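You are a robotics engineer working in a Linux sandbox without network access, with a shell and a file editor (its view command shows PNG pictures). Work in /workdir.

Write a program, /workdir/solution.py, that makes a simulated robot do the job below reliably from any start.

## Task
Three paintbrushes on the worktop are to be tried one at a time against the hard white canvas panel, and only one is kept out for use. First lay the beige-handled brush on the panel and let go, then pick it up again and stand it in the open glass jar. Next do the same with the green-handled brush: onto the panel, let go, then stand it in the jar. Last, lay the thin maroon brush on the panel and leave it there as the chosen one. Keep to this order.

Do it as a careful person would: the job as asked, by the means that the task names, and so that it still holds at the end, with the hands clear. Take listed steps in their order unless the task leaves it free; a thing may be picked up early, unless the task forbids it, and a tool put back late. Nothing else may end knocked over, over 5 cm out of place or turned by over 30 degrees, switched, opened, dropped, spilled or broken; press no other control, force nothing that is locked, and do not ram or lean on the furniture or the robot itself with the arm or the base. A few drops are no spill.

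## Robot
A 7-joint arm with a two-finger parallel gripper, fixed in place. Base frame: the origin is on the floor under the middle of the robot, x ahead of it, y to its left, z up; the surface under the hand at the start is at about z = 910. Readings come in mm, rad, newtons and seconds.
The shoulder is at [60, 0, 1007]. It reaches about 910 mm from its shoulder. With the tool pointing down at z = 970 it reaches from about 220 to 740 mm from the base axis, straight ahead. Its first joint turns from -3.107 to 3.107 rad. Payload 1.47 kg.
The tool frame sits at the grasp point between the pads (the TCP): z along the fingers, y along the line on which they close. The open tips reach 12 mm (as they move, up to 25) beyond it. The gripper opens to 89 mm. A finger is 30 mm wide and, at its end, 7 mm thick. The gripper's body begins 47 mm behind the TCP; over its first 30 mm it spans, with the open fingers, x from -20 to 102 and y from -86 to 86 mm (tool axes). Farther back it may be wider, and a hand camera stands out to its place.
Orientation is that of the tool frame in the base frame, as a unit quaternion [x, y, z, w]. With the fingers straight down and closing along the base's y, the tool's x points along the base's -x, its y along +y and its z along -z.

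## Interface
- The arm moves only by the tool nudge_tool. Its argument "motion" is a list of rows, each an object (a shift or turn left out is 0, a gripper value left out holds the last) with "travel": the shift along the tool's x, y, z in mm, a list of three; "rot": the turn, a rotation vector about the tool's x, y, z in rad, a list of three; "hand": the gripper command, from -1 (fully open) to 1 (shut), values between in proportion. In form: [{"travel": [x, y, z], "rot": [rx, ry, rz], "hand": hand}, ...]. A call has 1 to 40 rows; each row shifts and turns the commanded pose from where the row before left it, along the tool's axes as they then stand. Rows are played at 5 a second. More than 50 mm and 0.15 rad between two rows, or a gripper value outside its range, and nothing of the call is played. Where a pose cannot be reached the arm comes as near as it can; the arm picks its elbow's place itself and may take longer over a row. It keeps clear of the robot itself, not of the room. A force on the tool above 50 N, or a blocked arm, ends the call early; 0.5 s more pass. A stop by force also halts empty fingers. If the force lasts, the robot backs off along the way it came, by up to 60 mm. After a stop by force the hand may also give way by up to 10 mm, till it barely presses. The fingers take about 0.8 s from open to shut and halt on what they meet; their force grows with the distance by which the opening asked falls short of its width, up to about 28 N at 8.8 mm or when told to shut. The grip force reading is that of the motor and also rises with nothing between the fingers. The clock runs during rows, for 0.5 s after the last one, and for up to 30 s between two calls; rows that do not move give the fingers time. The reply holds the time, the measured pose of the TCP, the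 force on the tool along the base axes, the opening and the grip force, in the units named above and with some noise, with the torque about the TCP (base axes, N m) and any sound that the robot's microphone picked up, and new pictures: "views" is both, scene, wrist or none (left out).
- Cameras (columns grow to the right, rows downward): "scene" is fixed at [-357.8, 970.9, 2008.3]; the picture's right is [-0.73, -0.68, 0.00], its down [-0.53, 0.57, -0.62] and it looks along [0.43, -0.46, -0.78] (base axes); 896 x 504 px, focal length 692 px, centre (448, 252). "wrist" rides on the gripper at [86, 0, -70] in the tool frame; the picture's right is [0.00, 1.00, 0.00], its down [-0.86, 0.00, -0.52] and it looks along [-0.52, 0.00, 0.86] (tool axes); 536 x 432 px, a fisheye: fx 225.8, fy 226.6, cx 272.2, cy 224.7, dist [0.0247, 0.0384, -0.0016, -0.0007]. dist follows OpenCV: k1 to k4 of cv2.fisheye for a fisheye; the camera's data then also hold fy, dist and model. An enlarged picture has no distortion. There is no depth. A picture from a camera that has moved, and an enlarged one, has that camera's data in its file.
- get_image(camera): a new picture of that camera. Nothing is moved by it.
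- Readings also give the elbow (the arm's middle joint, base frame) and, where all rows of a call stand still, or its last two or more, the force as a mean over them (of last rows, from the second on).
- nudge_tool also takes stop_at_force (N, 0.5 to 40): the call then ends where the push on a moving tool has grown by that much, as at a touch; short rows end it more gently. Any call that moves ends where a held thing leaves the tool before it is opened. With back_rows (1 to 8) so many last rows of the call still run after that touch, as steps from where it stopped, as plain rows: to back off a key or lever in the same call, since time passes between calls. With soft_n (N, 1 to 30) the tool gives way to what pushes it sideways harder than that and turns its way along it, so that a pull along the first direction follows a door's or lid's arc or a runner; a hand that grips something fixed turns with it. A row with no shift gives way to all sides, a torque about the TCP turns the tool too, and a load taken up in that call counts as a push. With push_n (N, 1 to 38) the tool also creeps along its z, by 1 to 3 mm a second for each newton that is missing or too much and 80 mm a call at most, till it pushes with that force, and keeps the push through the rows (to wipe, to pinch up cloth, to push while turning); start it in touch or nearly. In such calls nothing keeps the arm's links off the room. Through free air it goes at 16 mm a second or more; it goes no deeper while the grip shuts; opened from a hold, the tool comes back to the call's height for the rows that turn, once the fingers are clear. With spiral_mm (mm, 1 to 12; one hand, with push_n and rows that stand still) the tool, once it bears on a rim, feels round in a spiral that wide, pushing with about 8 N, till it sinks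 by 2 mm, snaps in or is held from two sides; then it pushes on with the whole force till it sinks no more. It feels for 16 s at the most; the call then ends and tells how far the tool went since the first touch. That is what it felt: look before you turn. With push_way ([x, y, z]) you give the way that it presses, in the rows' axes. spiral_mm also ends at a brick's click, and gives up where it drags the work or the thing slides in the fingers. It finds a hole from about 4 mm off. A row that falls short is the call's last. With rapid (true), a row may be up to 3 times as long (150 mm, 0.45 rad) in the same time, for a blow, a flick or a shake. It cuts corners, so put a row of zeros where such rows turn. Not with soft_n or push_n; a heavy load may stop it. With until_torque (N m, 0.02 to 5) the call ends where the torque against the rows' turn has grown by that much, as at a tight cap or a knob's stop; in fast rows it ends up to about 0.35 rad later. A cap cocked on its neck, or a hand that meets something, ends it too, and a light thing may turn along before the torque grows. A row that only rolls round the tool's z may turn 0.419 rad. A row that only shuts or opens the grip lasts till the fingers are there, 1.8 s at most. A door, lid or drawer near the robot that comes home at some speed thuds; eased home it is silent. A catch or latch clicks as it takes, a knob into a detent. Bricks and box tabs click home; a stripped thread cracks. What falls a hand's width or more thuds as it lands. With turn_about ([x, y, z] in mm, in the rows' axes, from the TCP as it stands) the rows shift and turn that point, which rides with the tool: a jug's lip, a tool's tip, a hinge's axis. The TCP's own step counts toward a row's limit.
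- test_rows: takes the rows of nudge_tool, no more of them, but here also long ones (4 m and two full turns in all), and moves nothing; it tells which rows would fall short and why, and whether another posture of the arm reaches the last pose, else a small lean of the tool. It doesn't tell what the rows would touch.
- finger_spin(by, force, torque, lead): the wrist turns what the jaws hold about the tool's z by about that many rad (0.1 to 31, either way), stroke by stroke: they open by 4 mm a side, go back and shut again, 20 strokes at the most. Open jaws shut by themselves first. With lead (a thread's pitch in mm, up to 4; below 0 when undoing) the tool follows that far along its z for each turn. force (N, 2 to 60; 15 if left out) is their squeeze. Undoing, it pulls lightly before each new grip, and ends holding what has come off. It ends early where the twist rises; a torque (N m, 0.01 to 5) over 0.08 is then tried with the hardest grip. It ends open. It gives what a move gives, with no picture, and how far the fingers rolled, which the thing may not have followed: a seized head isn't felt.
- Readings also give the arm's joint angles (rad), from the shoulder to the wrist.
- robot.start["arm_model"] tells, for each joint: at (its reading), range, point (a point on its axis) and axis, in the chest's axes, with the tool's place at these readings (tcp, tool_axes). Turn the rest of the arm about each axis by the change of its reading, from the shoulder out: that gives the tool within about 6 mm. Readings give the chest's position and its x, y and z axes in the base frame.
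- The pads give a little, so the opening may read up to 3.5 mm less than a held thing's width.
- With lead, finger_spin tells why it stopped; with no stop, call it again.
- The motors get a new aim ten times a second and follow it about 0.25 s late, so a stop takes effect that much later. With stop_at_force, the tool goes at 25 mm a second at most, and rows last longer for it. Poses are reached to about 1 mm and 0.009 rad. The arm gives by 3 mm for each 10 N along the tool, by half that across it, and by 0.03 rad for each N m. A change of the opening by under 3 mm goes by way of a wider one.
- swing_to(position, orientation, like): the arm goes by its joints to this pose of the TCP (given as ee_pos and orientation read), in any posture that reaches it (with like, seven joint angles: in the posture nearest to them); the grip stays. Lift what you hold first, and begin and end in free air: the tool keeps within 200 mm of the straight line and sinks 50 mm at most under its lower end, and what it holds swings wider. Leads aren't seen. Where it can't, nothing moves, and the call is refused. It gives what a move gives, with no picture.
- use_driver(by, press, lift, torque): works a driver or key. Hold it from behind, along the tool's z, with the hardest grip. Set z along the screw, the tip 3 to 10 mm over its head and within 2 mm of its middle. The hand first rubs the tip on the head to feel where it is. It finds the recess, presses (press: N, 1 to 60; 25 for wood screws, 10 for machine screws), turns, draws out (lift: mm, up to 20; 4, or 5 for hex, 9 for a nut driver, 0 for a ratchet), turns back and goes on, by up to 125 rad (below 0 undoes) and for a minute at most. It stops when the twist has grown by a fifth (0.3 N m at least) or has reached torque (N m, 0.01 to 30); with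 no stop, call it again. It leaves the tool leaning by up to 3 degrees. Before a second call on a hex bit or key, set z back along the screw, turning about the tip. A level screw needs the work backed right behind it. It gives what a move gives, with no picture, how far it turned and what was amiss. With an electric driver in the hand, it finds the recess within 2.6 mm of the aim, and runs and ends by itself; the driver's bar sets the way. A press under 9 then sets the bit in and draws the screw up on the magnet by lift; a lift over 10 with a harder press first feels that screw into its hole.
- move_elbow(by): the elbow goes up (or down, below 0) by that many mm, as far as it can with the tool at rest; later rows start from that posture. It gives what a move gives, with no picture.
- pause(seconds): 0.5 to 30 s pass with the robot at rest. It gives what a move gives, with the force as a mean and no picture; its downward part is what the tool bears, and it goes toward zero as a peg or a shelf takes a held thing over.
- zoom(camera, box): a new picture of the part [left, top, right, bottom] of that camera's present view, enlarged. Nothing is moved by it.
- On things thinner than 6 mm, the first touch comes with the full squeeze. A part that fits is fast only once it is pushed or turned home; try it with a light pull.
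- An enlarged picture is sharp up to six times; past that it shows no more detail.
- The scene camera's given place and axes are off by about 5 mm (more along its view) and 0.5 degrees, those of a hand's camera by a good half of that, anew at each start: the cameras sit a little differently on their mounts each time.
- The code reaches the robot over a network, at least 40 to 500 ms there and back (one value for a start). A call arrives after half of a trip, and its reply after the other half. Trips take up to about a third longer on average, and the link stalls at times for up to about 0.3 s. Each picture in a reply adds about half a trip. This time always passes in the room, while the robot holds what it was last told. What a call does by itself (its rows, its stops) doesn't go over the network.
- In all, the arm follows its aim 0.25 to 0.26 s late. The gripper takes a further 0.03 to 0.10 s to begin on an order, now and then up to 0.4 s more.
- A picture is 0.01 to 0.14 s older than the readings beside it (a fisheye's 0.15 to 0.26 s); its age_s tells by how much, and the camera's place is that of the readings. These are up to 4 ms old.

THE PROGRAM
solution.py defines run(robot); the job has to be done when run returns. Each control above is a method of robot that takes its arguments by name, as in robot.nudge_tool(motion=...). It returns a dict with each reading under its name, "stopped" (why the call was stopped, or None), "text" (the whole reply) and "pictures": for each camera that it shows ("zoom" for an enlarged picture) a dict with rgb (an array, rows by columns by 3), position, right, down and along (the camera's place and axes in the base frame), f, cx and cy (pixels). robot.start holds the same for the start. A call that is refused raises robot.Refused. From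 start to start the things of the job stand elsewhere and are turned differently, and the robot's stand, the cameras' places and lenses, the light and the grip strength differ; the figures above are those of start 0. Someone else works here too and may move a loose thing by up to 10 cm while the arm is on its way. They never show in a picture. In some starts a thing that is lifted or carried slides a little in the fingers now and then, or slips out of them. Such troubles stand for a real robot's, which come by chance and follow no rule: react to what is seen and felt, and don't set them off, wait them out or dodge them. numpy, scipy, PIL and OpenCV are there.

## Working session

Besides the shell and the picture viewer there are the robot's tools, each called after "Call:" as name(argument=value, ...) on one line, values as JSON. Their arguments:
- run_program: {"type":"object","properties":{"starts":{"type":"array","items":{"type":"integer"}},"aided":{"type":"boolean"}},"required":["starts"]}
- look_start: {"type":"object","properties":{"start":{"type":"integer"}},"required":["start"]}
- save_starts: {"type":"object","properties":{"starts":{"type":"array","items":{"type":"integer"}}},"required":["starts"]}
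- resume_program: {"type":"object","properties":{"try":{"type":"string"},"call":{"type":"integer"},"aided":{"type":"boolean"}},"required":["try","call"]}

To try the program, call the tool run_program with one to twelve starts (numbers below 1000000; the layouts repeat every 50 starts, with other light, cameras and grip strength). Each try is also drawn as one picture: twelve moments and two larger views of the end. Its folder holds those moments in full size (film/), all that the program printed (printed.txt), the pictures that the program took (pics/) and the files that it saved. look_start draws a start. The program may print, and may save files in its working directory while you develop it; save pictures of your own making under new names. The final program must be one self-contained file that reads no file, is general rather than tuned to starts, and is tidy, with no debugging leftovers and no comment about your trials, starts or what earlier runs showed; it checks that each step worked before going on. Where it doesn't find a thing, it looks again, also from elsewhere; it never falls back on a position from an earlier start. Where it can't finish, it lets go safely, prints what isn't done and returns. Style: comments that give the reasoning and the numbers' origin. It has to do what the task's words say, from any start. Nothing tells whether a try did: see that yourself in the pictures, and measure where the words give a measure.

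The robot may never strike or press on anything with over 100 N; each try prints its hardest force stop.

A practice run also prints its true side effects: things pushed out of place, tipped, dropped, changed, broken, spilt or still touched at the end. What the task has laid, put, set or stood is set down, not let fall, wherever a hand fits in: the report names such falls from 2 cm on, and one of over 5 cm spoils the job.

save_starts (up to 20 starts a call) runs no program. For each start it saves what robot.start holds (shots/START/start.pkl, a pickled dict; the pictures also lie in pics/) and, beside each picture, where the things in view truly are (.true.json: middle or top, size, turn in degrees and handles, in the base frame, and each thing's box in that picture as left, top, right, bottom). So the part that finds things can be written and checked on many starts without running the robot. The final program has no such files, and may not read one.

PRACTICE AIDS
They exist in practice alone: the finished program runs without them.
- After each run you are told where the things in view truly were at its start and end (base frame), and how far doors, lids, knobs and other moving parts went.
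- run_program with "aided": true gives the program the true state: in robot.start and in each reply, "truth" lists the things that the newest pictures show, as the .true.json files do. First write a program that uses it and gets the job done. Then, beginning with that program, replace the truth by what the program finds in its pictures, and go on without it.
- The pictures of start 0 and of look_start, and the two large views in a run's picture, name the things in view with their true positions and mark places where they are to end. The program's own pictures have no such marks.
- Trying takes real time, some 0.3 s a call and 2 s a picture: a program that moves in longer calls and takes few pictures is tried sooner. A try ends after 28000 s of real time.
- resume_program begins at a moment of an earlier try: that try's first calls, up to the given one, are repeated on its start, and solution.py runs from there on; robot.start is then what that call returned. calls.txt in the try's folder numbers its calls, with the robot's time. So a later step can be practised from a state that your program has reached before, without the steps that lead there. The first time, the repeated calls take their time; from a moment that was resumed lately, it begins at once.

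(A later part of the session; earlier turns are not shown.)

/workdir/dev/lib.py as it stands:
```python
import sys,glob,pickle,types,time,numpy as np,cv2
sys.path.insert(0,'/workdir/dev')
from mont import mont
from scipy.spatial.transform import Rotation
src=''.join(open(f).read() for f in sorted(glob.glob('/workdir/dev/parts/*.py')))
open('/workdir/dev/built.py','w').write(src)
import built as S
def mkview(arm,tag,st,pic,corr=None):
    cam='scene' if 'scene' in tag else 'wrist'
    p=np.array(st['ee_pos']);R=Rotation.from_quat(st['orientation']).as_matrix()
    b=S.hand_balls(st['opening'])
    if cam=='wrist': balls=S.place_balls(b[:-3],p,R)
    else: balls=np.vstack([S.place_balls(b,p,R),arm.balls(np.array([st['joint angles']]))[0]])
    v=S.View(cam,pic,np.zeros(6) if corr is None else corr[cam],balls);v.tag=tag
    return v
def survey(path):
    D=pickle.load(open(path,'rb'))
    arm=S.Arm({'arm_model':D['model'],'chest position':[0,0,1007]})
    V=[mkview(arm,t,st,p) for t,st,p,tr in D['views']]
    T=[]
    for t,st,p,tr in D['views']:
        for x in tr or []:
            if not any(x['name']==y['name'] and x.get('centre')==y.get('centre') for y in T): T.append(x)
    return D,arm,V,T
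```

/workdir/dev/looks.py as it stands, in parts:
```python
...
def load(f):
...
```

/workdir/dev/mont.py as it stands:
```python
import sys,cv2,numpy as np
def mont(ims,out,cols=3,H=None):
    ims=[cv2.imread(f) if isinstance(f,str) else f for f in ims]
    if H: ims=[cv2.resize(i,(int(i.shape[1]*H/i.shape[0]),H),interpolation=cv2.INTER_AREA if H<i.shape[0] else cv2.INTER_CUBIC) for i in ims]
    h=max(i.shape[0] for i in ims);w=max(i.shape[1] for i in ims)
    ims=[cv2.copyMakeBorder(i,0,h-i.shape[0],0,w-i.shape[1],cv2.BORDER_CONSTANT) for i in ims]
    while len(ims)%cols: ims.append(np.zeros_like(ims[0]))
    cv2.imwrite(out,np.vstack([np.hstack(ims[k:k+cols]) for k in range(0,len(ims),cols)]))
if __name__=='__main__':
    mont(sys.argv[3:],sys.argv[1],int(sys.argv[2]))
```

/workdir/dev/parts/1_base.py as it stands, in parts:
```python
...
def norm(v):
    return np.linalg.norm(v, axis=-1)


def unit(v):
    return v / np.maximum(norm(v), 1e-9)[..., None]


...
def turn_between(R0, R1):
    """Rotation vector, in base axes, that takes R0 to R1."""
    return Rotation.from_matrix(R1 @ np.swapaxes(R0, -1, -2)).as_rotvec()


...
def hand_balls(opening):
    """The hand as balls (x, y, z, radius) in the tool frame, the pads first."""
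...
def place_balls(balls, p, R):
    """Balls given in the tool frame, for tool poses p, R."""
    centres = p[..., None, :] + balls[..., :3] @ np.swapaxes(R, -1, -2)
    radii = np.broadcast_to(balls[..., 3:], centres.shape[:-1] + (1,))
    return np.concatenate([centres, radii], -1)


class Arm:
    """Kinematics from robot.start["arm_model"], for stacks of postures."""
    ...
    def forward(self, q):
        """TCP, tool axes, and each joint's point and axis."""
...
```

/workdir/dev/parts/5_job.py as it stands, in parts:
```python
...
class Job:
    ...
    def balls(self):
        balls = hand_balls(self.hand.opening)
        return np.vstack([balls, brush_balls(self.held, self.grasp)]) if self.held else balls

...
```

Call:
run_program(starts=[1,2,4,6,7,10], aided=true)

```text
start 1: the program ran to its end; ended at 541 s after 496 calls; force stops 0; side effects: none; picture: runs/009_start1/film.png
truly, at the start (base frame, mm): flat paintbrush middle [140.0, 390.0, 917.0], turned 161.0 degrees; small canvas panel middle [375.0, 291.0, 912.0], turned -135.0 degrees; brush jar top [238.0, 727.0, 914.0], turned -155.0 degrees; flat paintbrush middle [276.0, 501.0, 917.0], turned 158.0 degrees; short maroon paintbrush middle [509.0, 414.0, 914.0], turned -76.0 degrees; water mister trigger middle [458.0, 671.0, 1090.0], turned to -0.0 degrees (shut 0.0, open 20.0); water mister middle [441.0, 646.0, 1022.0], turned -125.0 degrees; rubber stamp middle [497.0, 108.0, 949.0], turned -45.0 degrees; mixing cup middle [558.0, 551.0, 936.0], turned 135.0 degrees
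truly, at the end (base frame, mm): flat paintbrush middle [236.0, 749.0, 1023.0], turned 91.0 degrees; small canvas panel middle [376.0, 291.0, 912.0], turned -135.0 degrees; brush jar top [238.0, 727.0, 914.0], turned -155.0 degrees; flat paintbrush middle [245.0, 706.0, 1025.0], turned -93.0 degrees; short maroon paintbrush middle [378.0, 292.0, 918.0], turned -80.0 degrees; rubber stamp middle [497.0, 108.0, 949.0], turned -45.0 degrees; ink pad middle [585.0, 203.0, 918.0], turned -45.0 degrees; water mister trigger middle [458.0, 671.0, 1090.0], turned to -0.0 degrees (shut 0.0, open 20.0); water mister middle [441.0, 646.0, 1022.0], turned -125.0 degrees; green paint pump head middle [706.0, 373.0, 1095.0], slid to -0.0 (shut 0.0, open 20.0); top sink unit drawer middle [430.0, 383.0, 787.0], slid to 0.0 (shut 0.0, open 475.0); mixing cup middle [558.0, 551.0, 936.0], turned 135.0 degrees
truly, parts that move: water mister trigger turns from 0 (shut) to 20 (open) degrees: -0 at the start, -0 to -0 on the way, -0 at the end; tap spout turns from 0 (shut) to 60 (open) degrees: 0 at the start, 0 to 0 on the way, 0 at the end; green paint pump head slides from 0 (shut) to 20 (open) mm: -0 at the start, -0 to -0 on the way, -0 at the end; top sink unit drawer slides from 0 (shut) to 475 (open) mm: 0 at the start, 0 to 0 on the way, 0 at the end; second sink unit drawer slides from 0 (shut) to 475 (open) mm: 0 at the start, 0 to 0 on the way, 0 at the end; tap lever turns from 0 (shut) to 40 (open) degrees: -0 at the start, -0 to -0 on the way, -0 at the end
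240 Setback: no free way for the arm
240 A viewpoint is left out: no free way for the arm
240 A viewpoint is left out: no free way for the arm
240 A viewpoint is left out: no free way for the arm
240 A viewpoint is left out: no free way for the arm
240 A viewpoint is left out: no free way for the arm
240 A viewpoint is left out: no free way for the arm
280 Setback: the jar isn't in sight
286 Setback: no free way for the arm
286 A viewpoint is left out: no free way for the arm
286 A viewpoint is left out: no free way for the arm
286 A viewpoint is left out: no free way for the arm
286 A viewpoint is left out: no free way for the arm
286 A viewpoint is left out: no free way for the arm
286 A viewpoint is left out: no free way for the arm
400 Setback: the green brush isn't seen in the jar
514 Setback: can't find the green brush
541 Not done: the result couldn't be confirmed

start 2: the program ran to its end; ended at 408 s after 277 calls; force stops 0; side effects: none; picture: runs/009_start2/film.png
truly, at the start (base frame, mm): flat paintbrush middle [43.0, 462.0, 917.0], turned 139.0 degrees; small canvas panel middle [320.0, 304.0, 912.0], turned 109.0 degrees; brush jar top [161.0, 709.0, 914.0], turned 6.0 degrees; flat paintbrush middle [107.0, 580.0, 917.0], turned 163.0 degrees; short maroon paintbrush middle [425.0, 464.0, 914.0], turned 143.0 degrees; green paint pump head middle [616.0, 412.0, 1095.0], slid to -0.0 (shut 0.0, open 20.0); rubber stamp middle [462.0, 144.0, 949.0], turned -45.0 degrees; ink pad middle [550.0, 239.0, 918.0], turned -45.0 degrees; green paint pump middle [631.0, 427.0, 988.0], turned -45.0 degrees; mixing cup middle [468.0, 590.0, 936.0], turned 135.0 degrees; water mister middle [405.0, 681.0, 1022.0], turned -125.0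 degrees; water mister trigger middle [423.0, 706.0, 1090.0], turned to -0.0 degrees (shut 0.0, open 20.0); mixing cup middle [579.0, 552.0, 936.0], turned 135.0 degrees
truly, at the end (base frame, mm): flat paintbrush middle [176.0, 724.0, 1023.0], turned 52.0 degrees; small canvas panel middle [319.0, 301.0, 912.0], turned 110.0 degrees; flat paintbrush middle [146.0, 693.0, 1025.0], turned -113.0 degrees; short maroon paintbrush middle [321.0, 300.0, 918.0], turned 164.0 degrees; glass jar middle [161.0, 709.0, 961.0], turned 6.0 degrees; water mister trigger middle [423.0, 706.0, 1090.0], turned to -0.0 degrees (shut 0.0, open 20.0); water mister middle [405.0, 681.0, 1022.0], turned -125.0 degrees; mixing cup middle [468.0, 590.0, 936.0], turned 135.0 degrees
truly, parts that move: green paint pump head slides from 0 (shut) to 20 (open) mm: -0 at the start, -0 to -0 on the way, -0 at the end; water mister trigger turns from 0 (shut) to 20 (open) degrees: -0 at the start, -0 to -0 on the way, -0 at the end; tap spout turns from 0 (shut) to 60 (open) degrees: 0 at the start, 0 to 0 on the way, 0 at the end; tap lever turns from 0 (shut) to 40 (open) degrees: -0 at the start, -0 to -0 on the way, -0 at the end
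405 Done: two brushes stand in the jar, the maroon one lies on the panel.

start 4: the program ran to its end; ended at 631 s after 472 calls; force stops 0; side effects: none; picture: runs/009_start4/film.png
truly, at the start (base frame, mm): flat paintbrush middle [323.0, 339.0, 917.0], turned 83.0 degrees; small canvas panel middle [382.0, 40.0, 912.0], turned -70.0 degrees; flat paintbrush middle [440.0, 368.0, 917.0], turned 90.0 degrees; short maroon paintbrush middle [608.0, 30.0, 914.0], turned 15.0 degrees; glass jar middle [554.0, 143.0, 961.0], turned -56.0 degrees; green paint pump head middle [677.0, -87.0, 1095.0], slid to -0.0 (shut 0.0, open 20.0); rubber stamp middle [378.0, -175.0, 949.0], turned -90.0 degrees; water mister trigger middle [748.0, 251.0, 1090.0], turned to -0.0 degrees (shut 0.0, open 20.0); ink pad middle [508.0, -170.0, 918.0], turned -90.0 degrees; water mister middle [718.0, 245.0, 1022.0], turned -170.0 degrees; mixing cup middle [698.0, 143.0, 936.0], turned 90.0 degrees; green paint pump middle [698.0, -87.0, 988.0], turned -90.0 degrees
truly, at the end (base frame, mm): flat paintbrush middle [572.0, 156.0, 1023.0], turned 43.0 degrees; small canvas panel middle [382.0, 40.0, 912.0], turned -70.0 degrees; flat paintbrush middle [537.0, 128.0, 1024.0], turned -119.0 degrees; short maroon paintbrush middle [381.0, 37.0, 918.0], turned -125.0 degrees; rubber stamp middle [378.0, -175.0, 949.0], turned -90.0 degrees; green paint pump head middle [677.0, -87.0, 1095.0], slid to -0.0 (shut 0.0, open 20.0); glass jar middle [554.0, 143.0, 961.0], turned -56.0 degrees; ink pad middle [508.0, -170.0, 918.0], turned -90.0 degrees; green paint pump middle [698.0, -87.0, 988.0], turned -90.0 degrees; mixing cup middle [698.0, 143.0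, 936.0], turned 90.0 degrees; top sink unit drawer middle [525.0, 67.0, 787.0], slid to 0.0 (shut 0.0, open 475.0)
truly, parts that move: green paint pump head slides from 0 (shut) to 20 (open) mm: -0 at the start, -0 to -0 on the way, -0 at the end; water mister trigger turns from 0 (shut) to 20 (open) degrees: -0 at the start, -0 to -0 on the way, -0 at the end; top sink unit drawer slides from 0 (shut) to 475 (open) mm: 0 at the start, 0 to 0 on the way, 0 at the end; second sink unit drawer slides from 0 (shut) to 475 (open) mm: 0 at the start, 0 to 0 on the way, 0 at the end
336 Setback: the green brush isn't seen in the jar
396 Setback: the green brush isn't seen in the jar
452 Setback: the green brush isn't seen in the jar
509 Setback: the green brush isn't seen in the jar
569 Setback: the green brush isn't seen in the jar
625 Setback: the green brush isn't seen in the jar
631 Not done: the result couldn't be confirmed

start 6: the program ran to its end; ended at 478 s after 368 calls; force stops 0; side effects: none; picture: runs/009_start6/film.png
truly, at the start (base frame, mm): flat paintbrush middle [217.0, 483.0, 917.0], turned 50.0 degrees; small canvas panel middle [321.0, 355.0, 912.0], turned 100.0 degrees; brush jar top [272.0, 713.0, 914.0], turned -14.0 degrees; flat paintbrush middle [155.0, 648.0, 917.0], turned 116.0 degrees; short maroon paintbrush middle [404.0, 503.0, 914.0], turned 135.0 degrees; rubber stamp middle [462.0, 214.0, 949.0], turned -45.0 degrees; ink pad middle [550.0, 310.0, 918.0], turned -45.0 degrees
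truly, at the end (base frame, mm): flat paintbrush middle [287.0, 728.0, 1023.0], turned 54.0 degrees; small canvas panel middle [323.0, 359.0, 912.0], turned 100.0 degrees; brush jar top [272.0, 713.0, 914.0], turned -14.0 degrees; flat paintbrush middle [265.0, 692.0, 1024.0], turned -87.0 degrees; short maroon paintbrush middle [323.0, 360.0, 918.0], turned 155.0 degrees; rubber stamp middle [462.0, 214.0, 949.0], turned -45.0 degrees; green paint pump head middle [624.0, 433.0, 1095.0], slid to -0.0 (shut 0.0, open 20.0); ink pad middle [550.0, 310.0, 918.0], turned -45.0 degrees; green paint pump middle [639.0, 448.0, 988.0], turned -45.0 degrees; mixing cup middle [477.0, 611.0, 936.0], turned 135.0 degrees; mixing cup middle [588.0, 573.0, 936.0], turned 135.0 degrees
truly, parts that move: green paint pump head slides from 0 (shut) to 20 (open) mm: -0 at the start, -0 to -0 on the way, -0 at the end; water mister trigger turns from 0 (shut) to 20 (open) degrees: -0 at the start, -0 to -0 on the way, -0 at the end
336 Setback: the green brush isn't seen in the jar
409 A viewpoint is left out: no free way for the arm
449 Setback: can't find the green brush
478 Not done: the result couldn't be confirmed

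start 7: the program ran to its end; ended at 533 s after 362 calls; force stops 0; side effects: none; picture: runs/009_start7/film.png
truly, at the start (base frame, mm): flat paintbrush middle [58.0, 444.0, 917.0], turned 176.0 degrees; small canvas panel middle [322.0, 298.0, 912.0], turned -81.0 degrees; brush jar top [459.0, 739.0, 914.0], turned -140.0 degrees; flat paintbrush middle [187.0, 569.0, 917.0], turned 135.0 degrees; short maroon paintbrush middle [459.0, 466.0, 914.0], turned 91.0 degrees
truly, at the end (base frame, mm): flat paintbrush middle [464.0, 717.0, 1023.0], turned -79.0 degrees; small canvas panel middle [322.0, 298.0, 912.0], turned -81.0 degrees; brush jar top [459.0, 739.0, 914.0], turned -140.0 degrees; flat paintbrush middle [333.0, 291.0, 921.0], turned 154.0 degrees; short maroon paintbrush middle [459.0, 466.0, 914.0], turned 91.0 degrees; rubber stamp middle [426.0, 108.0, 949.0], turned -45.0 degrees; ink pad middle [515.0, 203.0, 918.0], turned -45.0 degrees; water mister middle [370.0, 646.0, 1022.0], turned -125.0 degrees; water mister trigger middle [387.0, 671.0, 1090.0], turned to -0.0 degrees (shut 0.0, open 20.0); green paint pump head middle [677.0, 415.0, 1095.0], slid to -0.0 (shut 0.0, open 20.0)
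truly, parts that move: water mister trigger turns from 0 (shut) to 20 (open) degrees: -0 at the start, -0 to -0 on the way, -0 at the end; green paint pump head slides from 0 (shut) to 20 (open) mm: -0 at the start, -0 to -0 on the way, -0 at the end; top sink unit drawer slides from 0 (shut) to 475 (open) mm: 0 at the start, 0 to 0 on the way, 0 at the end
232 Setback: no free way for the arm
292 Setback: no free way for the arm
349 Setback: no free way for the arm
408 Setback: no free way for the arm
469 Setback: no free way for the arm
527 Setback: no free way for the arm
533 Not done: the green brush is still to be stood in the jar; the maroon brush is still to be laid on the panel

start 10: the program ran to its end; ended at 431 s after 304 calls; force stops 0; side effects: none; picture: runs/009_start10/film.png
truly, at the start (base frame, mm): flat paintbrush middle [82.0, 554.0, 917.0], turned 135.0 degrees; small canvas panel middle [340.0, 424.0, 912.0], turned -110.0 degrees; brush jar top [151.0, 580.0, 914.0], turned 36.0 degrees; flat paintbrush middle [137.0, 744.0, 917.0], turned 47.0 degrees; short maroon paintbrush middle [443.0, 602.0, 914.0], turned 133.0 degrees; rubber stamp middle [497.0, 179.0, 949.0], turned -45.0 degrees; green paint pump head middle [635.0, 464.0, 1095.0], slid to -0.0 (shut 0.0, open 20.0); ink pad middle [585.0, 274.0, 918.0], turned -45.0 degrees; green paint pump middle [650.0, 479.0, 988.0], turned -45.0 degrees; mixing cup middle [487.0, 641.0, 936.0], turned 135.0 degrees; glass jar middle [151.0, 580.0, 961.0], turned 36.0 degrees; mixing cup middle [598.0, 604.0, 936.0], turned 135.0 degrees
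truly, at the end (base frame, mm): flat paintbrush middle [149.0, 602.0, 1023.0], turned 97.0 degrees; small canvas panel middle [340.0, 424.0, 912.0], turned -110.0 degrees; brush jar top [151.0, 580.0, 914.0], turned 36.0 degrees; flat paintbrush middle [137.0, 744.0, 917.0], turned 47.0 degrees; short maroon paintbrush middle [443.0, 602.0, 914.0], turned 133.0 degrees; green paint pump head middle [635.0, 464.0, 1095.0], slid to -0.0 (shut 0.0, open 20.0); rubber stamp middle [497.0, 179.0, 949.0], turned -45.0 degrees; ink pad middle [585.0, 274.0, 918.0], turned -45.0 degrees; glass jar middle [151.0, 580.0, 961.0], turned 36.0 degrees; green paint pump middle [650.0, 479.0, 988.0], turned -45.0 degrees; mixing cup middle [487.0, 641.0, 936.0], turned 135.0 degrees; water mister trigger middle [458.0, 741.0, 1090.0], turned to -0.0 degrees (shut 0.0, open 20.0); water mister middle [441.0, 716.0, 1022.0], turned -125.0 degrees; mixing cup middle [598.0, 604.0, 936.0], turned 135.0 degrees
truly, parts that move: green paint pump head slides from 0 (shut) to 20 (open) mm: -0 at the start, -0 to -0 on the way, -0 at the end; water mister trigger turns from 0 (shut) to 20 (open) degrees: -0 at the start, -0 to -0 on the way, -0 at the end
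20 A viewpoint is left out: no free way for the arm
162 Setback: no free way for the arm
164 A viewpoint is left out: no free way for the arm
216 Setback: no free way for the arm
235 A viewpoint is left out: no free way for the arm
268 Setback: no free way for the arm
270 A viewpoint is left out: no free way for the arm
321 Setback: no free way for the arm
340 A viewpoint is left out: no free way for the arm
373 Setback: no free way for the arm
375 A viewpoint is left out: no free way for the arm
426 Setback: no free way for the arm
431 Not done: the green brush is still to be laid on the panel; the green brush is still to be stood in the jar; the maroon brush is still to be laid on the panel
```

```bash
cd /workdir/runs; ls -d 009*; cut -c1-150 009_start1/log.txt | sed -n '/STAND_IN_JAR green/,$p' | grep -v "standing_brush\|viewpoint" | head -70
```

```text
009_start1
009_start10
009_start2
009_start4
009_start6
009_start7
 208.2 STAND_IN_JAR green brush
 210.4   nudge [371.3 291.6 1029.7] F [0.6 -0.1 0.1] open 32.1 0.1 
 213.7   swing [408 338 1174] [0.9 -0.5 -0.2 2.4 1.0 0.5 -0.0]  
 216.5   swing [353 299 1033] [1.1 0.1 0.2 2.0 2.2 -1.2 -1.2]  
 217.5   look20
 217.5   lying_brush green 0.77 [394 291 921] yaw 169 tilt 0 err [2 1 -0] yaw 170 tilt 20
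 220.6   look21
 220.6   lying_brush green 0.77 [393 290 921] yaw 170 tilt 0 err [1 -0 -0] yaw 170 tilt 20
 228.3   nudge [353.2 296.2 942.0] F [-0.1 0.1 -0.4] open 32.1 0.1 stopped in row 12: TOUCH
 232.3   nudge [353.4 297.1 942.7] F [0.1 0.5 -0.1] open 13.2 28.3 
 236.2   look22
 236.2   held_brush green 0.76 station 27 (slid -0) pivot -0.8 yaw 170 tilt 1 err [0 -0 -0] yaw 170 tilt 22 TRUE-in-hand [12.0 -0.3 43.6]
 236.2 REFUSED swing_to it found no way there; nothing moved [1.38 0.42 0.29 1.09 2.29 -0.79 0.87] from [1.11 0.11 0.19 1.99 2.23 -1.16 -1.23]
 236.2 REFUSED swing_to it found no way there; nothing moved [1.71 0.43 -0.27 1.04 2.70 -0.72 0.64] from [1.11 0.11 0.19 1.99 2.23 -1.16 -1.23]
 240.4   swing [251 460 1116] [1.2 -0.1 0.5 2.2 1.7 -0.9 0.9] dq 0.06 
 240.4 REFUSED swing_to it found no way there; nothing moved [1.15 0.06 0.11 1.78 0.89 0.38 2.13] from [1.20 -0.05 0.46 2.16 1.71 -0.87 0.87]
 240.4 REFUSED swing_to it found no way there; nothing moved [1.15 -0.04 0.19 2.01 1.16 -0.05 1.70] from [1.20 -0.05 0.46 2.16 1.71 -0.87 0.87]
 240.4 REFUSED swing_to it found no way there; nothing moved [1.43 -0.07 -0.08 2.04 1.25 0.02 1.58] from [1.20 -0.05 0.46 2.16 1.71 -0.87 0.87]
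 240.4 REFUSED swing_to it found no way there; nothing moved [1.99 0.08 -0.78 1.77 1.00 0.43 2.07] from [1.20 -0.05 0.46 2.16 1.71 -0.87 0.87]
 240.4 REFUSED swing_to it found no way there; nothing moved [0.29 0.10 1.00 1.80 0.74 0.33 2.21] from [1.20 -0.05 0.46 2.16 1.71 -0.87 0.87]
 240.4 REFUSED swing_to it found no way there; nothing moved [1.32 -0.04 0.04 2.21 0.46 -0.37 -0.71] from [1.20 -0.05 0.46 2.16 1.71 -0.87 0.87]
 240.4 PRINT Setback: no free way for the arm
 240.4 TAKE_STOCK
 240.4 REFUSED swing_to it found no way there; nothing moved [1.75 -0.20 -0.30 2.16 1.14 0.02 0.35] from [1.20 -0.05 0.46 2.16 1.71 -0.87 0.87]
 240.4 REFUSED swing_to it found no way there; nothing moved [0.66 -0.19 0.56 1.97 0.96 0.65 0.25] from [1.20 -0.05 0.46 2.16 1.71 -0.87 0.87]
 240.4 REFUSED swing_to it found no way there; nothing moved [1.32 -0.21 0.16 2.21 0.78 0.07 0.51] from [1.20 -0.05 0.46 2.16 1.71 -0.87 0.87]
 240.4 REFUSED swing_to it found no way there; nothing moved [1.00 -0.20 0.28 2.14 1.22 0.32 0.41] from [1.20 -0.05 0.46 2.16 1.71 -0.87 0.87]
 240.4 REFUSED swing_to it found no way there; nothing moved [0.54 0.04 0.73 1.57 0.67 0.87 0.46] from [1.20 -0.05 0.46 2.16 1.71 -0.87 0.87]
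 240.4 REFUSED swing_to it found no way there; nothing moved [0.38 -0.08 0.81 1.81 0.78 0.82 0.47] from [1.20 -0.05 0.46 2.16 1.71 -0.87 0.87]
 240.4 REFUSED swing_to it found no way there; nothing moved [1.00 -0.36 0.38 2.27 1.14 0.07 0.27] from [1.20 -0.05 0.46 2.16 1.71 -0.87 0.87]
 240.4 REFUSED swing_to it found no way there; nothing moved [1.18 -0.39 0.10 2.26 0.72 0.35 0.69] from [1.20 -0.05 0.46 2.16 1.71 -0.87 0.87]
 240.4 REFUSED swing_to it found no way there; nothing moved [1.05 -0.45 0.26 2.35 0.84 0.24 0.69] from [1.20 -0.05 0.46 2.16 1.71 -0.87 0.87]
 240.4 REFUSED swing_to it found no way there; nothing moved [0.67 -0.45 0.68 2.35 1.24 0.03 0.67] from [1.20 -0.05 0.46 2.16 1.71 -0.87 0.87]
 240.4 REFUSED swing_to it found no way there; nothing moved [0.89 -0.55 0.35 2.41 1.19 0.41 0.42] from [1.20 -0.05 0.46 2.16 1.71 -0.87 0.87]
 240.4 REFUSED swing_to it found no way there; nothing moved [1.72 -0.47 -0.40 2.37 0.91 0.21 0.64] from [1.20 -0.05 0.46 2.16 1.71 -0.87 0.87]
 240.4 REFUSED swing_to it found no way there; nothing moved [0.67 -0.57 0.41 2.48 1.15 0.22 0.42] from [1.20 -0.05 0.46 2.16 1.71 -0.87 0.87]
 240.4 REFUSED swing_to it found no way there; nothing moved [0.83 -0.50 0.38 2.34 1.21 -0.05 0.58] from [1.20 -0.05 0.46 2.16 1.71 -0.87 0.87]
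 240.4 REFUSED swing_to it found no way there; nothing moved [0.95 -0.47 -0.00 2.34 1.12 0.62 0.61] from [1.20 -0.05 0.46 2.16 1.71 -0.87 0.87]
 240.4 REFUSED swing_to it found no way there; nothing moved [1.29 -0.58 -0.15 2.51 0.99 -0.09 0.62] from [1.20 -0.05 0.46 2.16 1.71 -0.87 0.87]
 240.4 REFUSED swing_to it found no way there; nothing moved [0.52 -0.49 0.31 1.87 0.52 0.66 1.09] from [1.20 -0.05 0.46 2.16 1.71 -0.87 0.87]
 240.4 REFUSED swing_to it found no way there; nothing moved [0.26 -0.51 0.42 1.88 0.91 0.96 0.69] from [1.20 -0.05 0.46 2.16 1.71 -0.87 0.87]
 240.4 REFUSED swing_to it found no way there; nothing moved [0.84 -0.64 0.12 2.50 0.94 0.36 0.46] from [1.20 -0.05 0.46 2.16 1.71 -0.87 0.87]
 240.4 REFUSED swing_to it found no way there; nothing moved [0.67 -0.63 0.12 2.47 1.18 0.40 0.27] from [1.20 -0.05 0.46 2.16 1.71 -0.87 0.87]
 240.4 REFUSED swing_to it found no way there; nothing moved [1.05 -0.69 -0.13 2.52 0.92 0.53 0.04] from [1.20 -0.05 0.46 2.16 1.71 -0.87 0.87]
 240.4 REFUSED swing_to it found no way there; nothing moved [1.15 -0.62 -0.27 2.46 0.62 0.38 0.22] from [1.20 -0.05 0.46 2.16 1.71 -0.87 0.87]
 240.4 REFUSED swing_to it found no way there; nothing moved [0.63 -0.59 0.58 2.45 1.55 0.03 0.19] from [1.20 -0.05 0.46 2.16 1.71 -0.87 0.87]
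 240.4 REFUSED swing_to it found no way there; nothing moved [1.25 -0.47 -0.20 2.35 0.54 0.32 0.59] from [1.20 -0.05 0.46 2.16 1.71 -0.87 0.87]
 240.4 REFUSED swing_to it found no way there; nothing moved [0.77 -0.45 0.05 2.45 1.14 -0.12 -0.02] from [1.20 -0.05 0.46 2.16 1.71 -0.87 0.87]
 240.4 REFUSED swing_to it found no way there; nothing moved [0.85 -0.60 0.03 2.60 0.99 -0.09 0.20] from [1.20 -0.05 0.46 2.16 1.71 -0.87 0.87]
 240.4 REFUSED swing_to it found no way there; nothing moved [0.95 -0.68 -0.32 2.46 0.77 0.52 0.22] from [1.20 -0.05 0.46 2.16 1.71 -0.87 0.87]
 240.4 REFUSED swing_to it found no way there; nothing moved [0.97 -0.64 -0.38 2.47 0.77 0.37 0.03] from [1.20 -0.05 0.46 2.16 1.71 -0.87 0.87]
 240.4 REFUSED swing_to it found no way there; nothing moved [0.97 -0.67 -0.34 2.50 0.84 0.36 0.15] from [1.20 -0.05 0.46 2.16 1.71 -0.87 0.87]
 240.4 REFUSED swing_to it found no way there; nothing moved [0.21 -0.78 0.53 2.57 1.39 0.23 0.21] from [1.20 -0.05 0.46 2.16 1.71 -0.87 0.87]
 240.4   look23
 240.4   panel 0.18 [771 151 914] yaw 44 err [395 -140 2] yaw -135 tilt 0
 240.4   jar 0.22 [464 232 910] err [226 -495 0] yaw -155 tilt 0
 240.4   lying_brush beige 0.64 [239 815 917] yaw 89 tilt 0 err [-0 66 -106] yaw 90 tilt 66
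 240.4   lying_brush maroo 0.79 [507 414 914] yaw -75 tilt 0 err [-2 -0 0] yaw -76 tilt 1
 240.4 STAND_IN_JAR beige brush
 278.5   swing [404 232 1212] [0.9 -0.2 0.2 1.8 2.3 -1.2 1.3]  
 279.5   look24
 279.5   held_brush green 0.78 station 29 (slid -2) pivot 0.3 yaw 180 tilt 80 err [-1 0 -3] yaw -177 tilt 99 TRUE-in-hand [11.7 0.1 43.3]
 279.5   jar 0.16 [472 194 910] err [234 -533 0] yaw -155 tilt 0
 279.5 PRINT Setback: the jar isn't in sight
 282.3 PUT_ASIDE
 282.3 REFUSED swing_to it found no way there; nothing moved [1.08 -0.86 -0.25 2.58 1.57 0.02 1.64] from [0.87 -0.18 0.19 1.77 2.29 -1.15 1.28]
 282.3 REFUSED swing_to it found no way there; nothing moved [1.06 -0.76 -0.23 2.49 1.67 -0.07 1.89] from [0.87 -0.18 0.19 1.77 2.29 -1.15 1.28]
 282.3 REFUSED swing_to it found no way there; nothing moved [0.87 -0.70 0.17 2.44 1.51 -0.08 1.48] from [0.87 -0.18 0.19 1.77 2.29 -1.15 1.28]
 282.3 REFUSED swing_to it found no way there; nothing moved [1.14 -0.55 -0.04 2.43 0.99 -0.13 1.45] from [0.87 -0.18 0.19 1.77 2.29 -1.15 1.28]
 282.3 REFUSED swing_to it found no way there; nothing moved [0.91 -0.65 -0.07 2.27 1.05 0.51 1.29] from [0.87 -0.18 0.19 1.77 2.29 -1.15 1.28]
```

View /workdir/runs/009_start1/film.png

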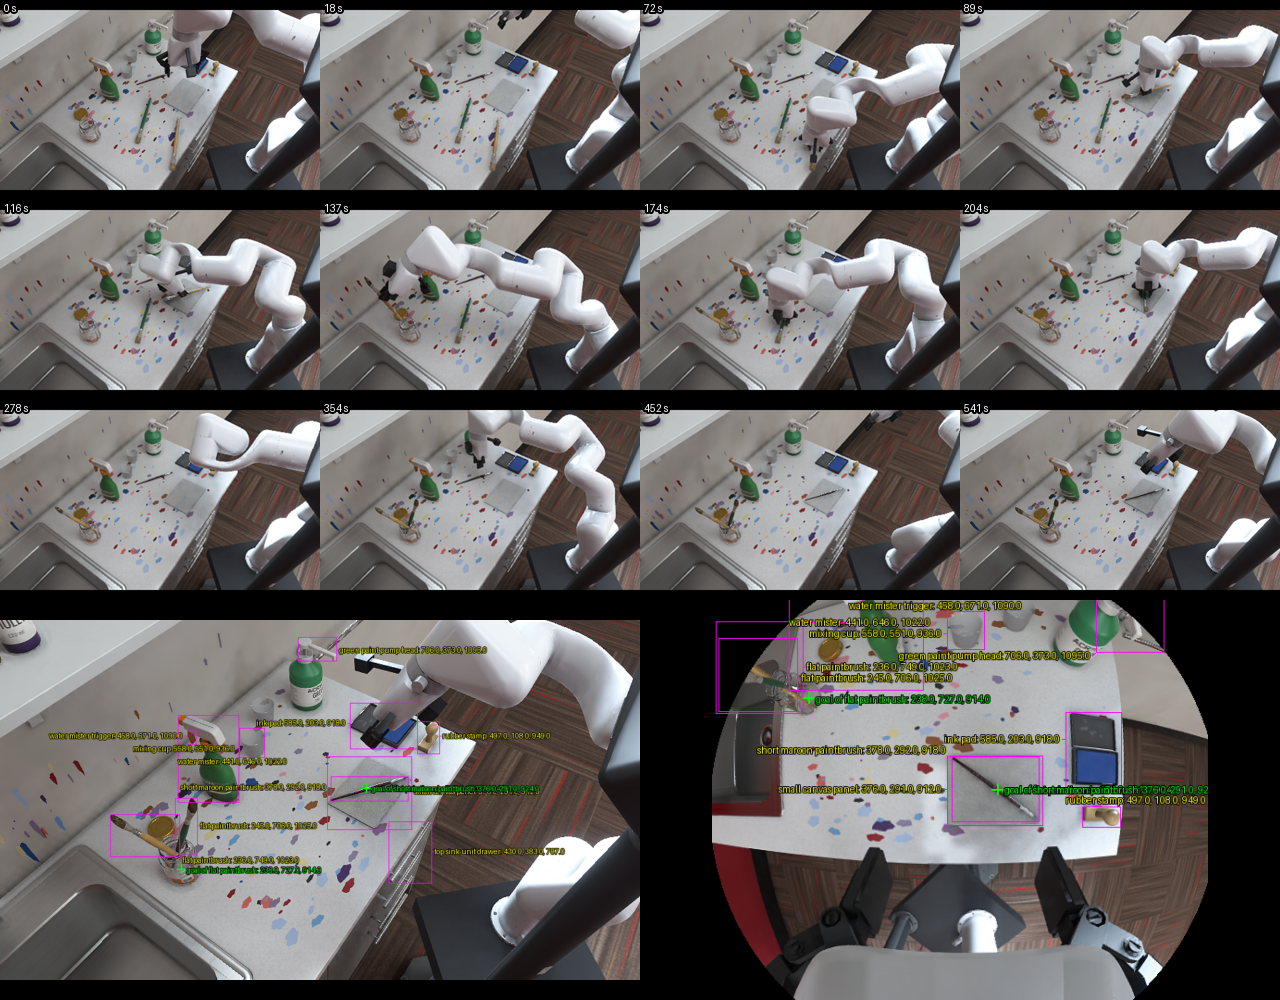

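```bash
cd /workdir/dev; head -c 1500 ../runs/009_start1/calls.txt; grep -c . ../runs/009_start1/calls.txt; grep -m3 swing_to ../runs/009_start1/calls.txt; for s in 2 4 6 7 10; do echo == $s; grep REFUSED ../runs/009_start$s/log.txt | cut -c1-8,62-200 | head -12; done; python - <<'E'
import pickle
st=pickle.load(open('/workdir/shots/0/start.pkl','rb'))
print(st['arm_model'])
E
```

```text
1 1.6 s nudge_tool
2 2.6 s pause
3 6.1 s swing_to
4 7.2 s pause
5 7.3 s get_image
6 7.4 s zoom
7 7.5 s zoom
8 9.2 s swing_to
9 10.3 s pause
10 10.3 s get_image
11 10.4 s zoom
12 10.6 s zoom
13 12.1 s swing_to
14 13.2 s pause
15 13.2 s get_image
16 13.3 s zoom
17 13.4 s zoom
18 14.9 s swing_to
19 16.0 s pause
20 16.1 s get_image
21 16.1 s zoom
22 16.2 s zoom
23 18.5 s swing_to
24 19.6 s pause
25 19.6 s get_image
26 19.7 s zoom
27 19.8 s zoom
28 21.9 s swing_to
29 22.9 s pause
30 23.0 s get_image
31 23.1 s zoom
32 23.2 s zoom
33 55.4 s nudge_tool
34 56.4 s pause
35 59.4 s swing_to
36 60.5 s pause
37 60.5 s get_image
38 60.6 s zoom
39 63.3 s nudge_tool
40 64.3 s pause
41 64.4 s get_image
42 64.5 s zoom
43 65.7 s nudge_tool
44 66.8 s pause
45 68.0 s nudge_tool
46 69.0 s pause
47 72.0 s nudge_tool
48 73.1 s pause
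49 73.8 s nudge_tool
50 74.9 s pause
51 76.1 s nudge_tool
52 77.1 s pause
53 78.9 s nudge_tool
54 79.9 s pause
55 80.0 s get_image
56 80.1 s zoom
57 81.9 s swing_to
58 82.9 s pause
59 83.0 s get_image
60 83.1 s zoom
61 85.8 s nudge_tool
62 87.0 s pause
63 87.1 s get_image
64 87.2 s zoom
65 89.3 s nudge_tool
66 90.3 s pause
67 91.3 s nudge_tool
68 92.3 s pause
69 95.6 s nudge_tool
70 96.6 s pause
71 97.6 s nudge_tool
72 98.7 s pause
73 100.3 s nudge_tool
74 101.3 s pause
75 101.4 s get_image
76 101.5 s zoom
77 103.6 s nudge_tool
78 104.7 s pause
79 109.4 s swing_to
80 110.4 s pause
81 110.5 s get_image
82 110.6 s zoom
83 112.4 s nudge_tool
84 113.5 s pause
85 113.5 s get_i417
3 6.1 s swing_to
8 9.2 s swing_to
13 12.1 s swing_to
== 2
 293.2 R[1.59 0.41 0.19 1.10 2.27 -0.77 0.92] from [1.15 0.13 0.18 1.85 2.47 -1.26 -1.29]
== 4
== 6
== 7
== 10
{'at': [1.08734, -0.65101, -0.33336, 1.87815, -0.20944, 1.88129, -2.38761], 'range': [[-3.05433, 3.05433], [-2.02458, 2.05949], [-3.05433, 3.05433], [-0.05236, 3.15905], [-3.05433, 3.05433], [-1.65806, 3.10669], [-3.05433, 3.05433]], 'point': [[60.0, 0.0, 0.0], [60.0, 0.0, 0.0], [-22.5, -157.2, 233.1], [11.0, -130.3, 263.1], [243.0, 65.4, 439.8], [243.0, 65.4, 439.8], [298.4, 117.4, 342.8]], 'axis': [[0.0, 0.0, 1.0], [-0.8854, 0.4648, 0.0], [-0.2817, -0.5366, 0.7955], [-0.7157, 0.6697, 0.1983], [0.6944, 0.6517, 0.3052], [-0.6844, 0.7291, 0.0002], [-0.0004, -0.0001, -1.0]], 'slides': [False, False, False, False, False, False, False], 'tcp': [298.3, 117.4, 193.0], 'tool_axes': [[-1.0, 0.0002, 0.0004], [0.0002, 1.0, -0.0001], [-0.0004, -0.0001, -1.0]]}
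```

```bash
cd /workdir/dev; cat > t26.py <<'E'
from lib import *
import re
st=pickle.load(open('/workdir/shots/0/start.pkl','rb'));arm=S.Arm(st)
def arr(s): return np.array(s.split(),float)
def feat(a,b):
    t=np.linspace(0,1,60)[:,None];q=a+t*(b-a);p,R,P,A=arm.forward(q)
    line=p[0]+t*(p[-1]-p[0]);d=S.unit(p[-1]-p[0]);s=np.clip((p-p[0])@d,0,S.norm(p[-1]-p[0]))
    dev=S.norm(p-p[0]-s[:,None]*d).max();sink=min(p[0,2],p[-1,2])-p[:,2].min()
    hb=S.place_balls(S.hand_balls(14),p,R);lo=(hb[...,2]-hb[...,3]).min(1)
    L=arm.balls(q);ll=(L[:,9:,2]-L[:,9:,3]).min(1)
    turn=np.degrees(S.norm(S.turn_between(R[0],R[-1])));up=np.degrees(np.arccos(-R[:,2,2]))
    return 'dev %3.0f sink %3.0f handsink %3.0f linksink %3.0f turn %3.0f z-from-down %3.0f %3.0f max %3.0f dist %3.0f dq %.1f'%(dev,sink,min(lo[0],lo[-1])-lo.min(),min(ll[0],ll[-1])-ll.min(),turn,up[0],up[-1],up.max(),S.norm(p[-1]-p[0]),abs(b-a).max())
for d in sorted(glob.glob(sys.argv[1])):
    last=None;n=0
    for l in open(d+'/log.txt'):
        m=re.search(r'REFUSED.*\[(.*)\] from \[(.*)\]',l)
        if m:
            n+=1
            if n<9 or n%6==0: print('NO ',d[-7:],arr(m[2]),arr(m[1]),feat(arr(m[2]),arr(m[1])))
        m=re.search(r'swing \[.*?\] \[(.*?)\]',l)
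        if m:
            q=arr(m[1])
            if last is not None and (min(q[5],last[5])<0.3 or abs(q-last).max()>2.8): print('yes',d[-7:],last,q,feat(last,q))
            last=q
E
python t26.py '/workdir/runs/009*'
```

```text
yes _start1 [ 1.1 -0.2 -0.3  2.  -0.1  1.3 -0.9] [ 1.7  0.3 -0.8  1.6 -0.2  1.7  2.3] dev  18 sink   9 handsink  11 linksink   0 turn 179 z-from-down   3  32 max  32 dist  42 dq 3.2
NO  _start1 [ 1.7   0.41 -0.66  1.18  0.15  1.46  2.57] [ 1.44  0.82 -0.57  0.48  0.74  1.21  2.71] dev  10 sink   0 handsink   0 linksink   0 turn  39 z-from-down  11  43 max  43 dist 218 dq 0.7
yes _start1 [ 0.9 -0.5 -0.2  2.4  1.   0.5 -0. ] [ 1.1  0.1  0.2  2.   2.2 -1.2 -1.2] dev  71 sink   0 handsink   0 linksink   0 turn  70 z-from-down  60  48 max  68 dist 125 dq 1.7
NO  _start1 [ 1.11  0.11  0.19  1.99  2.23 -1.16 -1.23] [ 1.38  0.42  0.29  1.09  2.29 -0.79  0.87] dev  40 sink   0 handsink   0 linksink   0 turn 140 z-from-down  45  62 max  62 dist 410 dq 2.1
NO  _start1 [ 1.11  0.11  0.19  1.99  2.23 -1.16 -1.23] [ 1.71  0.43 -0.27  1.04  2.7  -0.72  0.64] dev  50 sink   0 handsink   0 linksink   0 turn 140 z-from-down  45  62 max  62 dist 413 dq 1.9
yes _start1 [ 1.1  0.1  0.2  2.   2.2 -1.2 -1.2] [ 1.2 -0.1  0.5  2.2  1.7 -0.9  0.9] dev  21 sink   0 handsink   0 linksink   0 turn 100 z-from-down  48  68 max  68 dist 220 dq 2.1
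NO  _start1 [ 1.2  -0.05  0.46  2.16  1.71 -0.87  0.87] [1.15 0.06 0.11 1.78 0.89 0.38 2.13] dev   9 sink   0 handsink   0 linksink   0 turn  60 z-from-down  66  62 max  71 dist 196 dq 1.3
NO  _start1 [ 1.2  -0.05  0.46  2.16  1.71 -0.87  0.87] [ 1.15 -0.04  0.19  2.01  1.16 -0.05  1.7 ] dev   4 sink   0 handsink   0 linksink   0 turn  44 z-from-down  66  68 max  70 dist 146 dq 0.8
NO  _start1 [ 1.2  -0.05  0.46  2.16  1.71 -0.87  0.87] [ 1.43 -0.07 -0.08  2.04  1.25  0.02  1.58] dev   8 sink   0 handsink   2 linksink   0 turn  46 z-from-down  66  67 max  68 dist 134 dq 0.9
NO  _start1 [ 1.2  -0.05  0.46  2.16  1.71 -0.87  0.87] [ 1.99  0.08 -0.78  1.77  1.    0.43  2.07] dev  17 sink   0 handsink   1 linksink   0 turn  60 z-from-down  66  62 max  70 dist 193 dq 1.3
NO  _start1 [ 1.2  -0.05  0.46  2.16  1.71 -0.87  0.87] [0.29 0.1  1.   1.8  0.74 0.33 2.21] dev   7 sink   0 handsink   0 linksink   0 turn  59 z-from-down  66  62 max  71 dist 193 dq 1.3
NO  _start1 [ 1.2  -0.05  0.46  2.16  1.71 -0.87  0.87] [ 1.32 -0.21  0.16  2.21  0.78  0.07  0.51] dev  40 sink   0 handsink   0 linksink   0 turn  79 z-from-down  66  62 max  72 dist 161 dq 0.9
NO  _start1 [ 1.2  -0.05  0.46  2.16  1.71 -0.87  0.87] [ 1.05 -0.45  0.26  2.35  0.84  0.24  0.69] dev  44 sink   0 handsink   0 linksink   0 turn  66 z-from-down  66  61 max  72 dist  90 dq 1.1
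NO  _start1 [ 1.2  -0.05  0.46  2.16  1.71 -0.87  0.87] [ 0.95 -0.47 -0.    2.34  1.12  0.62  0.61] dev  57 sink   0 handsink   0 linksink   0 turn  55 z-from-down  66  61 max  68 dist  57 dq 1.5
NO  _start1 [ 1.2  -0.05  0.46  2.16  1.71 -0.87  0.87] [ 1.05 -0.69 -0.13  2.52  0.92  0.53  0.04] dev  70 sink   0 handsink   0 linksink   0 turn  80 z-from-down  66  61 max  71 dist  99 dq 1.4
NO  _start1 [ 1.2  -0.05  0.46  2.16  1.71 -0.87  0.87] [ 0.95 -0.68 -0.32  2.46  0.77  0.52  0.22] dev  88 sink   0 handsink   0 linksink   0 turn  61 z-from-down  66  62 max  73 dist 230 dq 1.4
yes _start1 [ 1.2 -0.1  0.5  2.2  1.7 -0.9  0.9] [ 0.9 -0.2  0.2  1.8  2.3 -1.2  1.3] dev  29 sink   0 handsink   0 linksink   0 turn  88 z-from-down  68  53 max  68 dist 277 dq 0.6
NO  _start1 [ 0.87 -0.18  0.19  1.77  2.29 -1.15  1.28] [ 0.87 -0.7   0.17  2.44  1.51 -0.08  1.48] dev  58 sink   0 handsink   0 linksink   0 turn  65 z-from-down  54  81 max  82 dist 121 dq 1.1
yes _start1 [ 0.9 -0.2  0.2  1.8  2.3 -1.2  1.3] [ 0.7 -0.3  0.4  2.2  1.5 -0.5  1.8] dev  39 sink   0 handsink   0 linksink   0 turn  43 z-from-down  53  78 max  78 dist 141 dq 0.8
NO  _start1 [ 0.7  -0.34  0.35  2.18  1.49 -0.47  1.75] [ 0.73 -0.49 -0.26  2.3   0.73  0.19  0.98] dev  34 sink   0 handsink   0 linksink   0 turn  69 z-from-down  80  69 max  81 dist 168 dq 0.8
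NO  _start1 [ 0.7  -0.34  0.35  2.18  1.49 -0.47  1.75] [-0.25 -0.74  0.55  2.02  0.55  1.39 -0.45] dev  73 sink   0 handsink   0 linksink   0 turn 180 z-from-down  80  24 max  82 dist 137 dq 2.2
NO  _start1 [ 0.7  -0.34  0.35  2.18  1.49 -0.47  1.75] [ 0.43 -0.48  0.19  2.09  0.88  0.89  0.84] dev  55 sink   0 handsink   0 linksink   0 turn  94 z-from-down  80  55 max  81 dist  77 dq 1.4
NO  _start1 [ 0.7  -0.34  0.35  2.18  1.49 -0.47  1.75] [ 0.59 -0.56  0.28  2.19  0.89  0.66  0.68] dev  48 sink   0 handsink   0 linksink   0 turn 107 z-from-down  80  59 max  81 dist 161 dq 1.1
NO  _start1 [ 0.7  -0.34  0.35  2.18  1.49 -0.47  1.75] [ 1.02 -0.33  0.15  2.08  0.68  0.46  0.89] dev  51 sink   0 handsink   0 linksink   0 turn 109 z-from-down  80  59 max  81 dist 266 dq 0.9
NO  _start1 [ 0.7  -0.34  0.35  2.18  1.49 -0.47  1.75] [ 0.54 -0.39  0.57  2.17  1.01  0.03  2.24] dev  20 sink   0 handsink   0 linksink   0 turn  30 z-from-down  80  74 max  81 dist 181 dq 0.5
yes _start1 [ 0.7 -0.3  0.4  2.2  1.5 -0.5  1.8] [ 0.9 -0.3  0.2  2.1  1.4  0.3  2. ] dev  21 sink   0 handsink   0 linksink   0 turn  48 z-from-down  78  73 max  78 dist 194 dq 0.8
yes _start2 [ 0.8 -0.2  0.   2.1  0.1  1.3  1.1] [ 1.2  0.1 -0.7  1.8  0.5  1.7 -2.4] dev   7 sink   2 handsink   4 linksink   1 turn 178 z-from-down   6  35 max  35 dist  28 dq 3.5
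yes _start2 [ 1.1 -0.3 -0.2  2.1 -0.   1.3 -2. ] [ 1.  -0.5 -0.2  2.6  1.3  0.2 -2. ] dev  82 sink   0 handsink   0 linksink   0 turn  90 z-from-down   4  58 max  58 dist  89 dq 1.3
yes _start2 [ 1.  -0.5 -0.2  2.6  1.3  0.2 -2. ] [ 1.2  0.1  0.1  1.9  2.5 -1.3 -1.3] dev  64 sink   0 handsink   0 linksink   0 turn 105 z-from-down  58  35 max  61 dist 110 dq 1.5
NO  _start2 [ 1.15  0.13  0.18  1.85  2.47 -1.26 -1.29] [ 1.59  0.41  0.19  1.1   2.27 -0.77  0.92] dev  50 sink   0 handsink   0 linksink   0 turn 129 z-from-down  35  64 max  64 dist 428 dq 2.2
yes _start2 [ 1.2  0.1  0.1  1.9  2.5 -1.3 -1.3] [ 1.4  0.2  0.1  1.5  2.5 -1.  -0.3] dev  15 sink   0 handsink   0 linksink   0 turn  68 z-from-down  35  42 max  42 dist 229 dq 1.0
yes _start2 [ 1.4  0.2  0.1  1.5  2.5 -1.  -0.3] [ 1.8  0.4 -0.1  1.1  2.5 -0.7  0.8] dev  18 sink   0 handsink   0 linksink   0 turn  67 z-from-down  42  64 max  64 dist 248 dq 1.1
yes _start2 [ 1.8  0.4 -0.1  1.1  2.5 -0.7  0.8] [ 1.6 -0.1  0.2  2.2  1.5 -0.4  1.1] dev  34 sink   0 handsink   0 linksink   0 turn  49 z-from-down  64  64 max  66 dist 137 dq 1.1
yes _start2 [ 1.6 -0.1  0.2  2.2  1.5 -0.4  1.1] [ 1.  -0.2  0.1  2.2  0.6  0.6  1.3] dev  48 sink   0 handsink   0 linksink   0 turn  33 z-from-down  64  39 max  65 dist 181 dq 1.0
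yes _start4 [ 0.6 -0.6 -0.4  2.3 -0.2  1.3 -0.6] [ 1.1  0.  -0.7  1.9 -0.4  1.9  2.6] dev  15 sink  14 handsink  18 linksink   0 turn 177 z-from-down   6  44 max  44 dist  22 dq 3.2
yes _start6 [ 0.8 -0.1  0.1  2.   0.   1.3  1.4] [ 0.6  0.1 -0.   1.8  0.5  1.6 -2.2] dev   7 sink   4 handsink   6 linksink   0 turn 175 z-from-down   3  35 max  35 dist  18 dq 3.6
yes _start6 [ 0.9 -0.1 -0.   2.   0.   1.3 -1.9] [ 0.4 -0.2  0.9  2.1 -0.5  1.3  1.8] dev   5 sink   0 handsink   0 linksink   0 turn 179 z-from-down   3  37 max  37 dist  65 dq 3.7
yes _start6 [0.3 0.1 0.8 1.7 0.2 0.8 2. ] [0.3 0.2 1.  1.8 0.7 0.2 2.2] dev   6 sink   0 handsink   0 linksink   0 turn  45 z-from-down  35  64 max  64 dist  98 dq 0.6
yes _start6 [0.3 0.2 1.  1.8 0.7 0.2 2.2] [0.3 0.1 0.7 1.8 0.4 0.9 1.9] dev  13 sink   0 handsink   0 linksink   0 turn  42 z-from-down  64  31 max  64 dist 164 dq 0.7
yes _start7 [ 0.8 -0.3  0.   2.2  0.   1.3 -1.8] [ 0.3 -0.5  0.9  2.3 -0.3  1.2  1.6] dev  10 sink   0 handsink   0 linksink   0 turn 171 z-from-down   3  38 max  38 dist  68 dq 3.4
```

```bash
cd /workdir/dev; grep -n "23[0-9]\.\|24[0-2]\." ../runs/009_start1/calls.txt | head -20; cat parts/1_base.py parts/4_hand.py > ../solution.py; cat >> ../solution.py <<'E'

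import pickle
MODEL={'at': [1.08734, -0.65101, -0.33336, 1.87815, -0.20944, 1.88129, -2.38761], 'range': [[-3.05433, 3.05433], [-2.02458, 2.05949], [-3.05433, 3.05433], [-0.05236, 3.15905], [-3.05433, 3.05433], [-1.65806, 3.10669], [-3.05433, 3.05433]], 'point': [[60.0, 0.0, 0.0], [60.0, 0.0, 0.0], [-22.5, -157.2, 233.1], [11.0, -130.3, 263.1], [243.0, 65.4, 439.8], [243.0, 65.4, 439.8], [298.4, 117.4, 342.8]], 'axis': [[0.0, 0.0, 1.0], [-0.8854, 0.4648, 0.0], [-0.2817, -0.5366, 0.7955], [-0.7157, 0.6697, 0.1983], [0.6944, 0.6517, 0.3052], [-0.6844, 0.7291, 0.0002], [-0.0004, -0.0001, -1.0]], 'tcp': [298.3, 117.4, 193.0], 'tool_axes': [[-1.0, 0.0002, 0.0004], [0.0002, 1.0, -0.0001], [-0.0004, -0.0001, -1.0]]}
def run(robot):
    st=dict(robot.start); st.setdefault('arm_model',MODEL); st.setdefault('chest position',[0,0,1007])
    arm=Arm(st); q0=np.array(st['joint angles']); print('q0',q0,st['ee_pos'],arm.forward(q0[None])[0])
    def go(q,like=True,tag=''):
        p,R=arm.forward(q[None])[:2]
        kw=dict(position=p[0].tolist(),orientation=Rotation.from_matrix(R[0]).as_quat().tolist())
        if like: kw['like']=q.tolist()
        try:
            r=robot.swing_to(**kw); print(tag,'ok',q.round(2),'->',np.round(r['joint angles'],2),r['stopped']); return True
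        except robot.Refused as x:
            print(tag,'NO',q.round(2),str(x)[:40]); return False
    for q1 in ([1.15,-0.04,0.19,2.01,1.16,-0.05,1.7],[1.05,-0.45,0.26,2.35,0.84,0.24,0.69],[0.95,-0.68,-0.32,2.46,0.77,0.52,0.22]):
        q1=np.array(q1)
        for a in (1.0,0.6,0.3,0.1):
            if go(q0+a*(q1-q0),tag=a):
                go(q1,tag='  on'); go(q0,tag='  back'); break
    for j in range(7):
        for d in (0.3,-0.3):
            if j in (1,3) and d*(1 if j==1 else -1)>0 and j==1: continue
            if j==3 and d<0: continue
            if go(q0+d*np.eye(7)[j],tag='j%d'%(j+1)): go(q0,tag='  back')
E
```

```text
190:190 230.1 s nudge_tool
191:191 231.2 s pause
192:192 232.3 s nudge_tool
193:193 233.4 s pause
194:194 235.1 s nudge_tool
195:195 236.2 s pause
196:196 236.2 s get_image
197:197 236.3 s zoom
198:198 240.4 s swing_to
199:199 241.6 s get_image
200:200 241.7 s zoom
201:201 241.8 s zoom
202:202 242.4 s get_image
203:203 242.5 s zoom
204:204 242.6 s zoom
```

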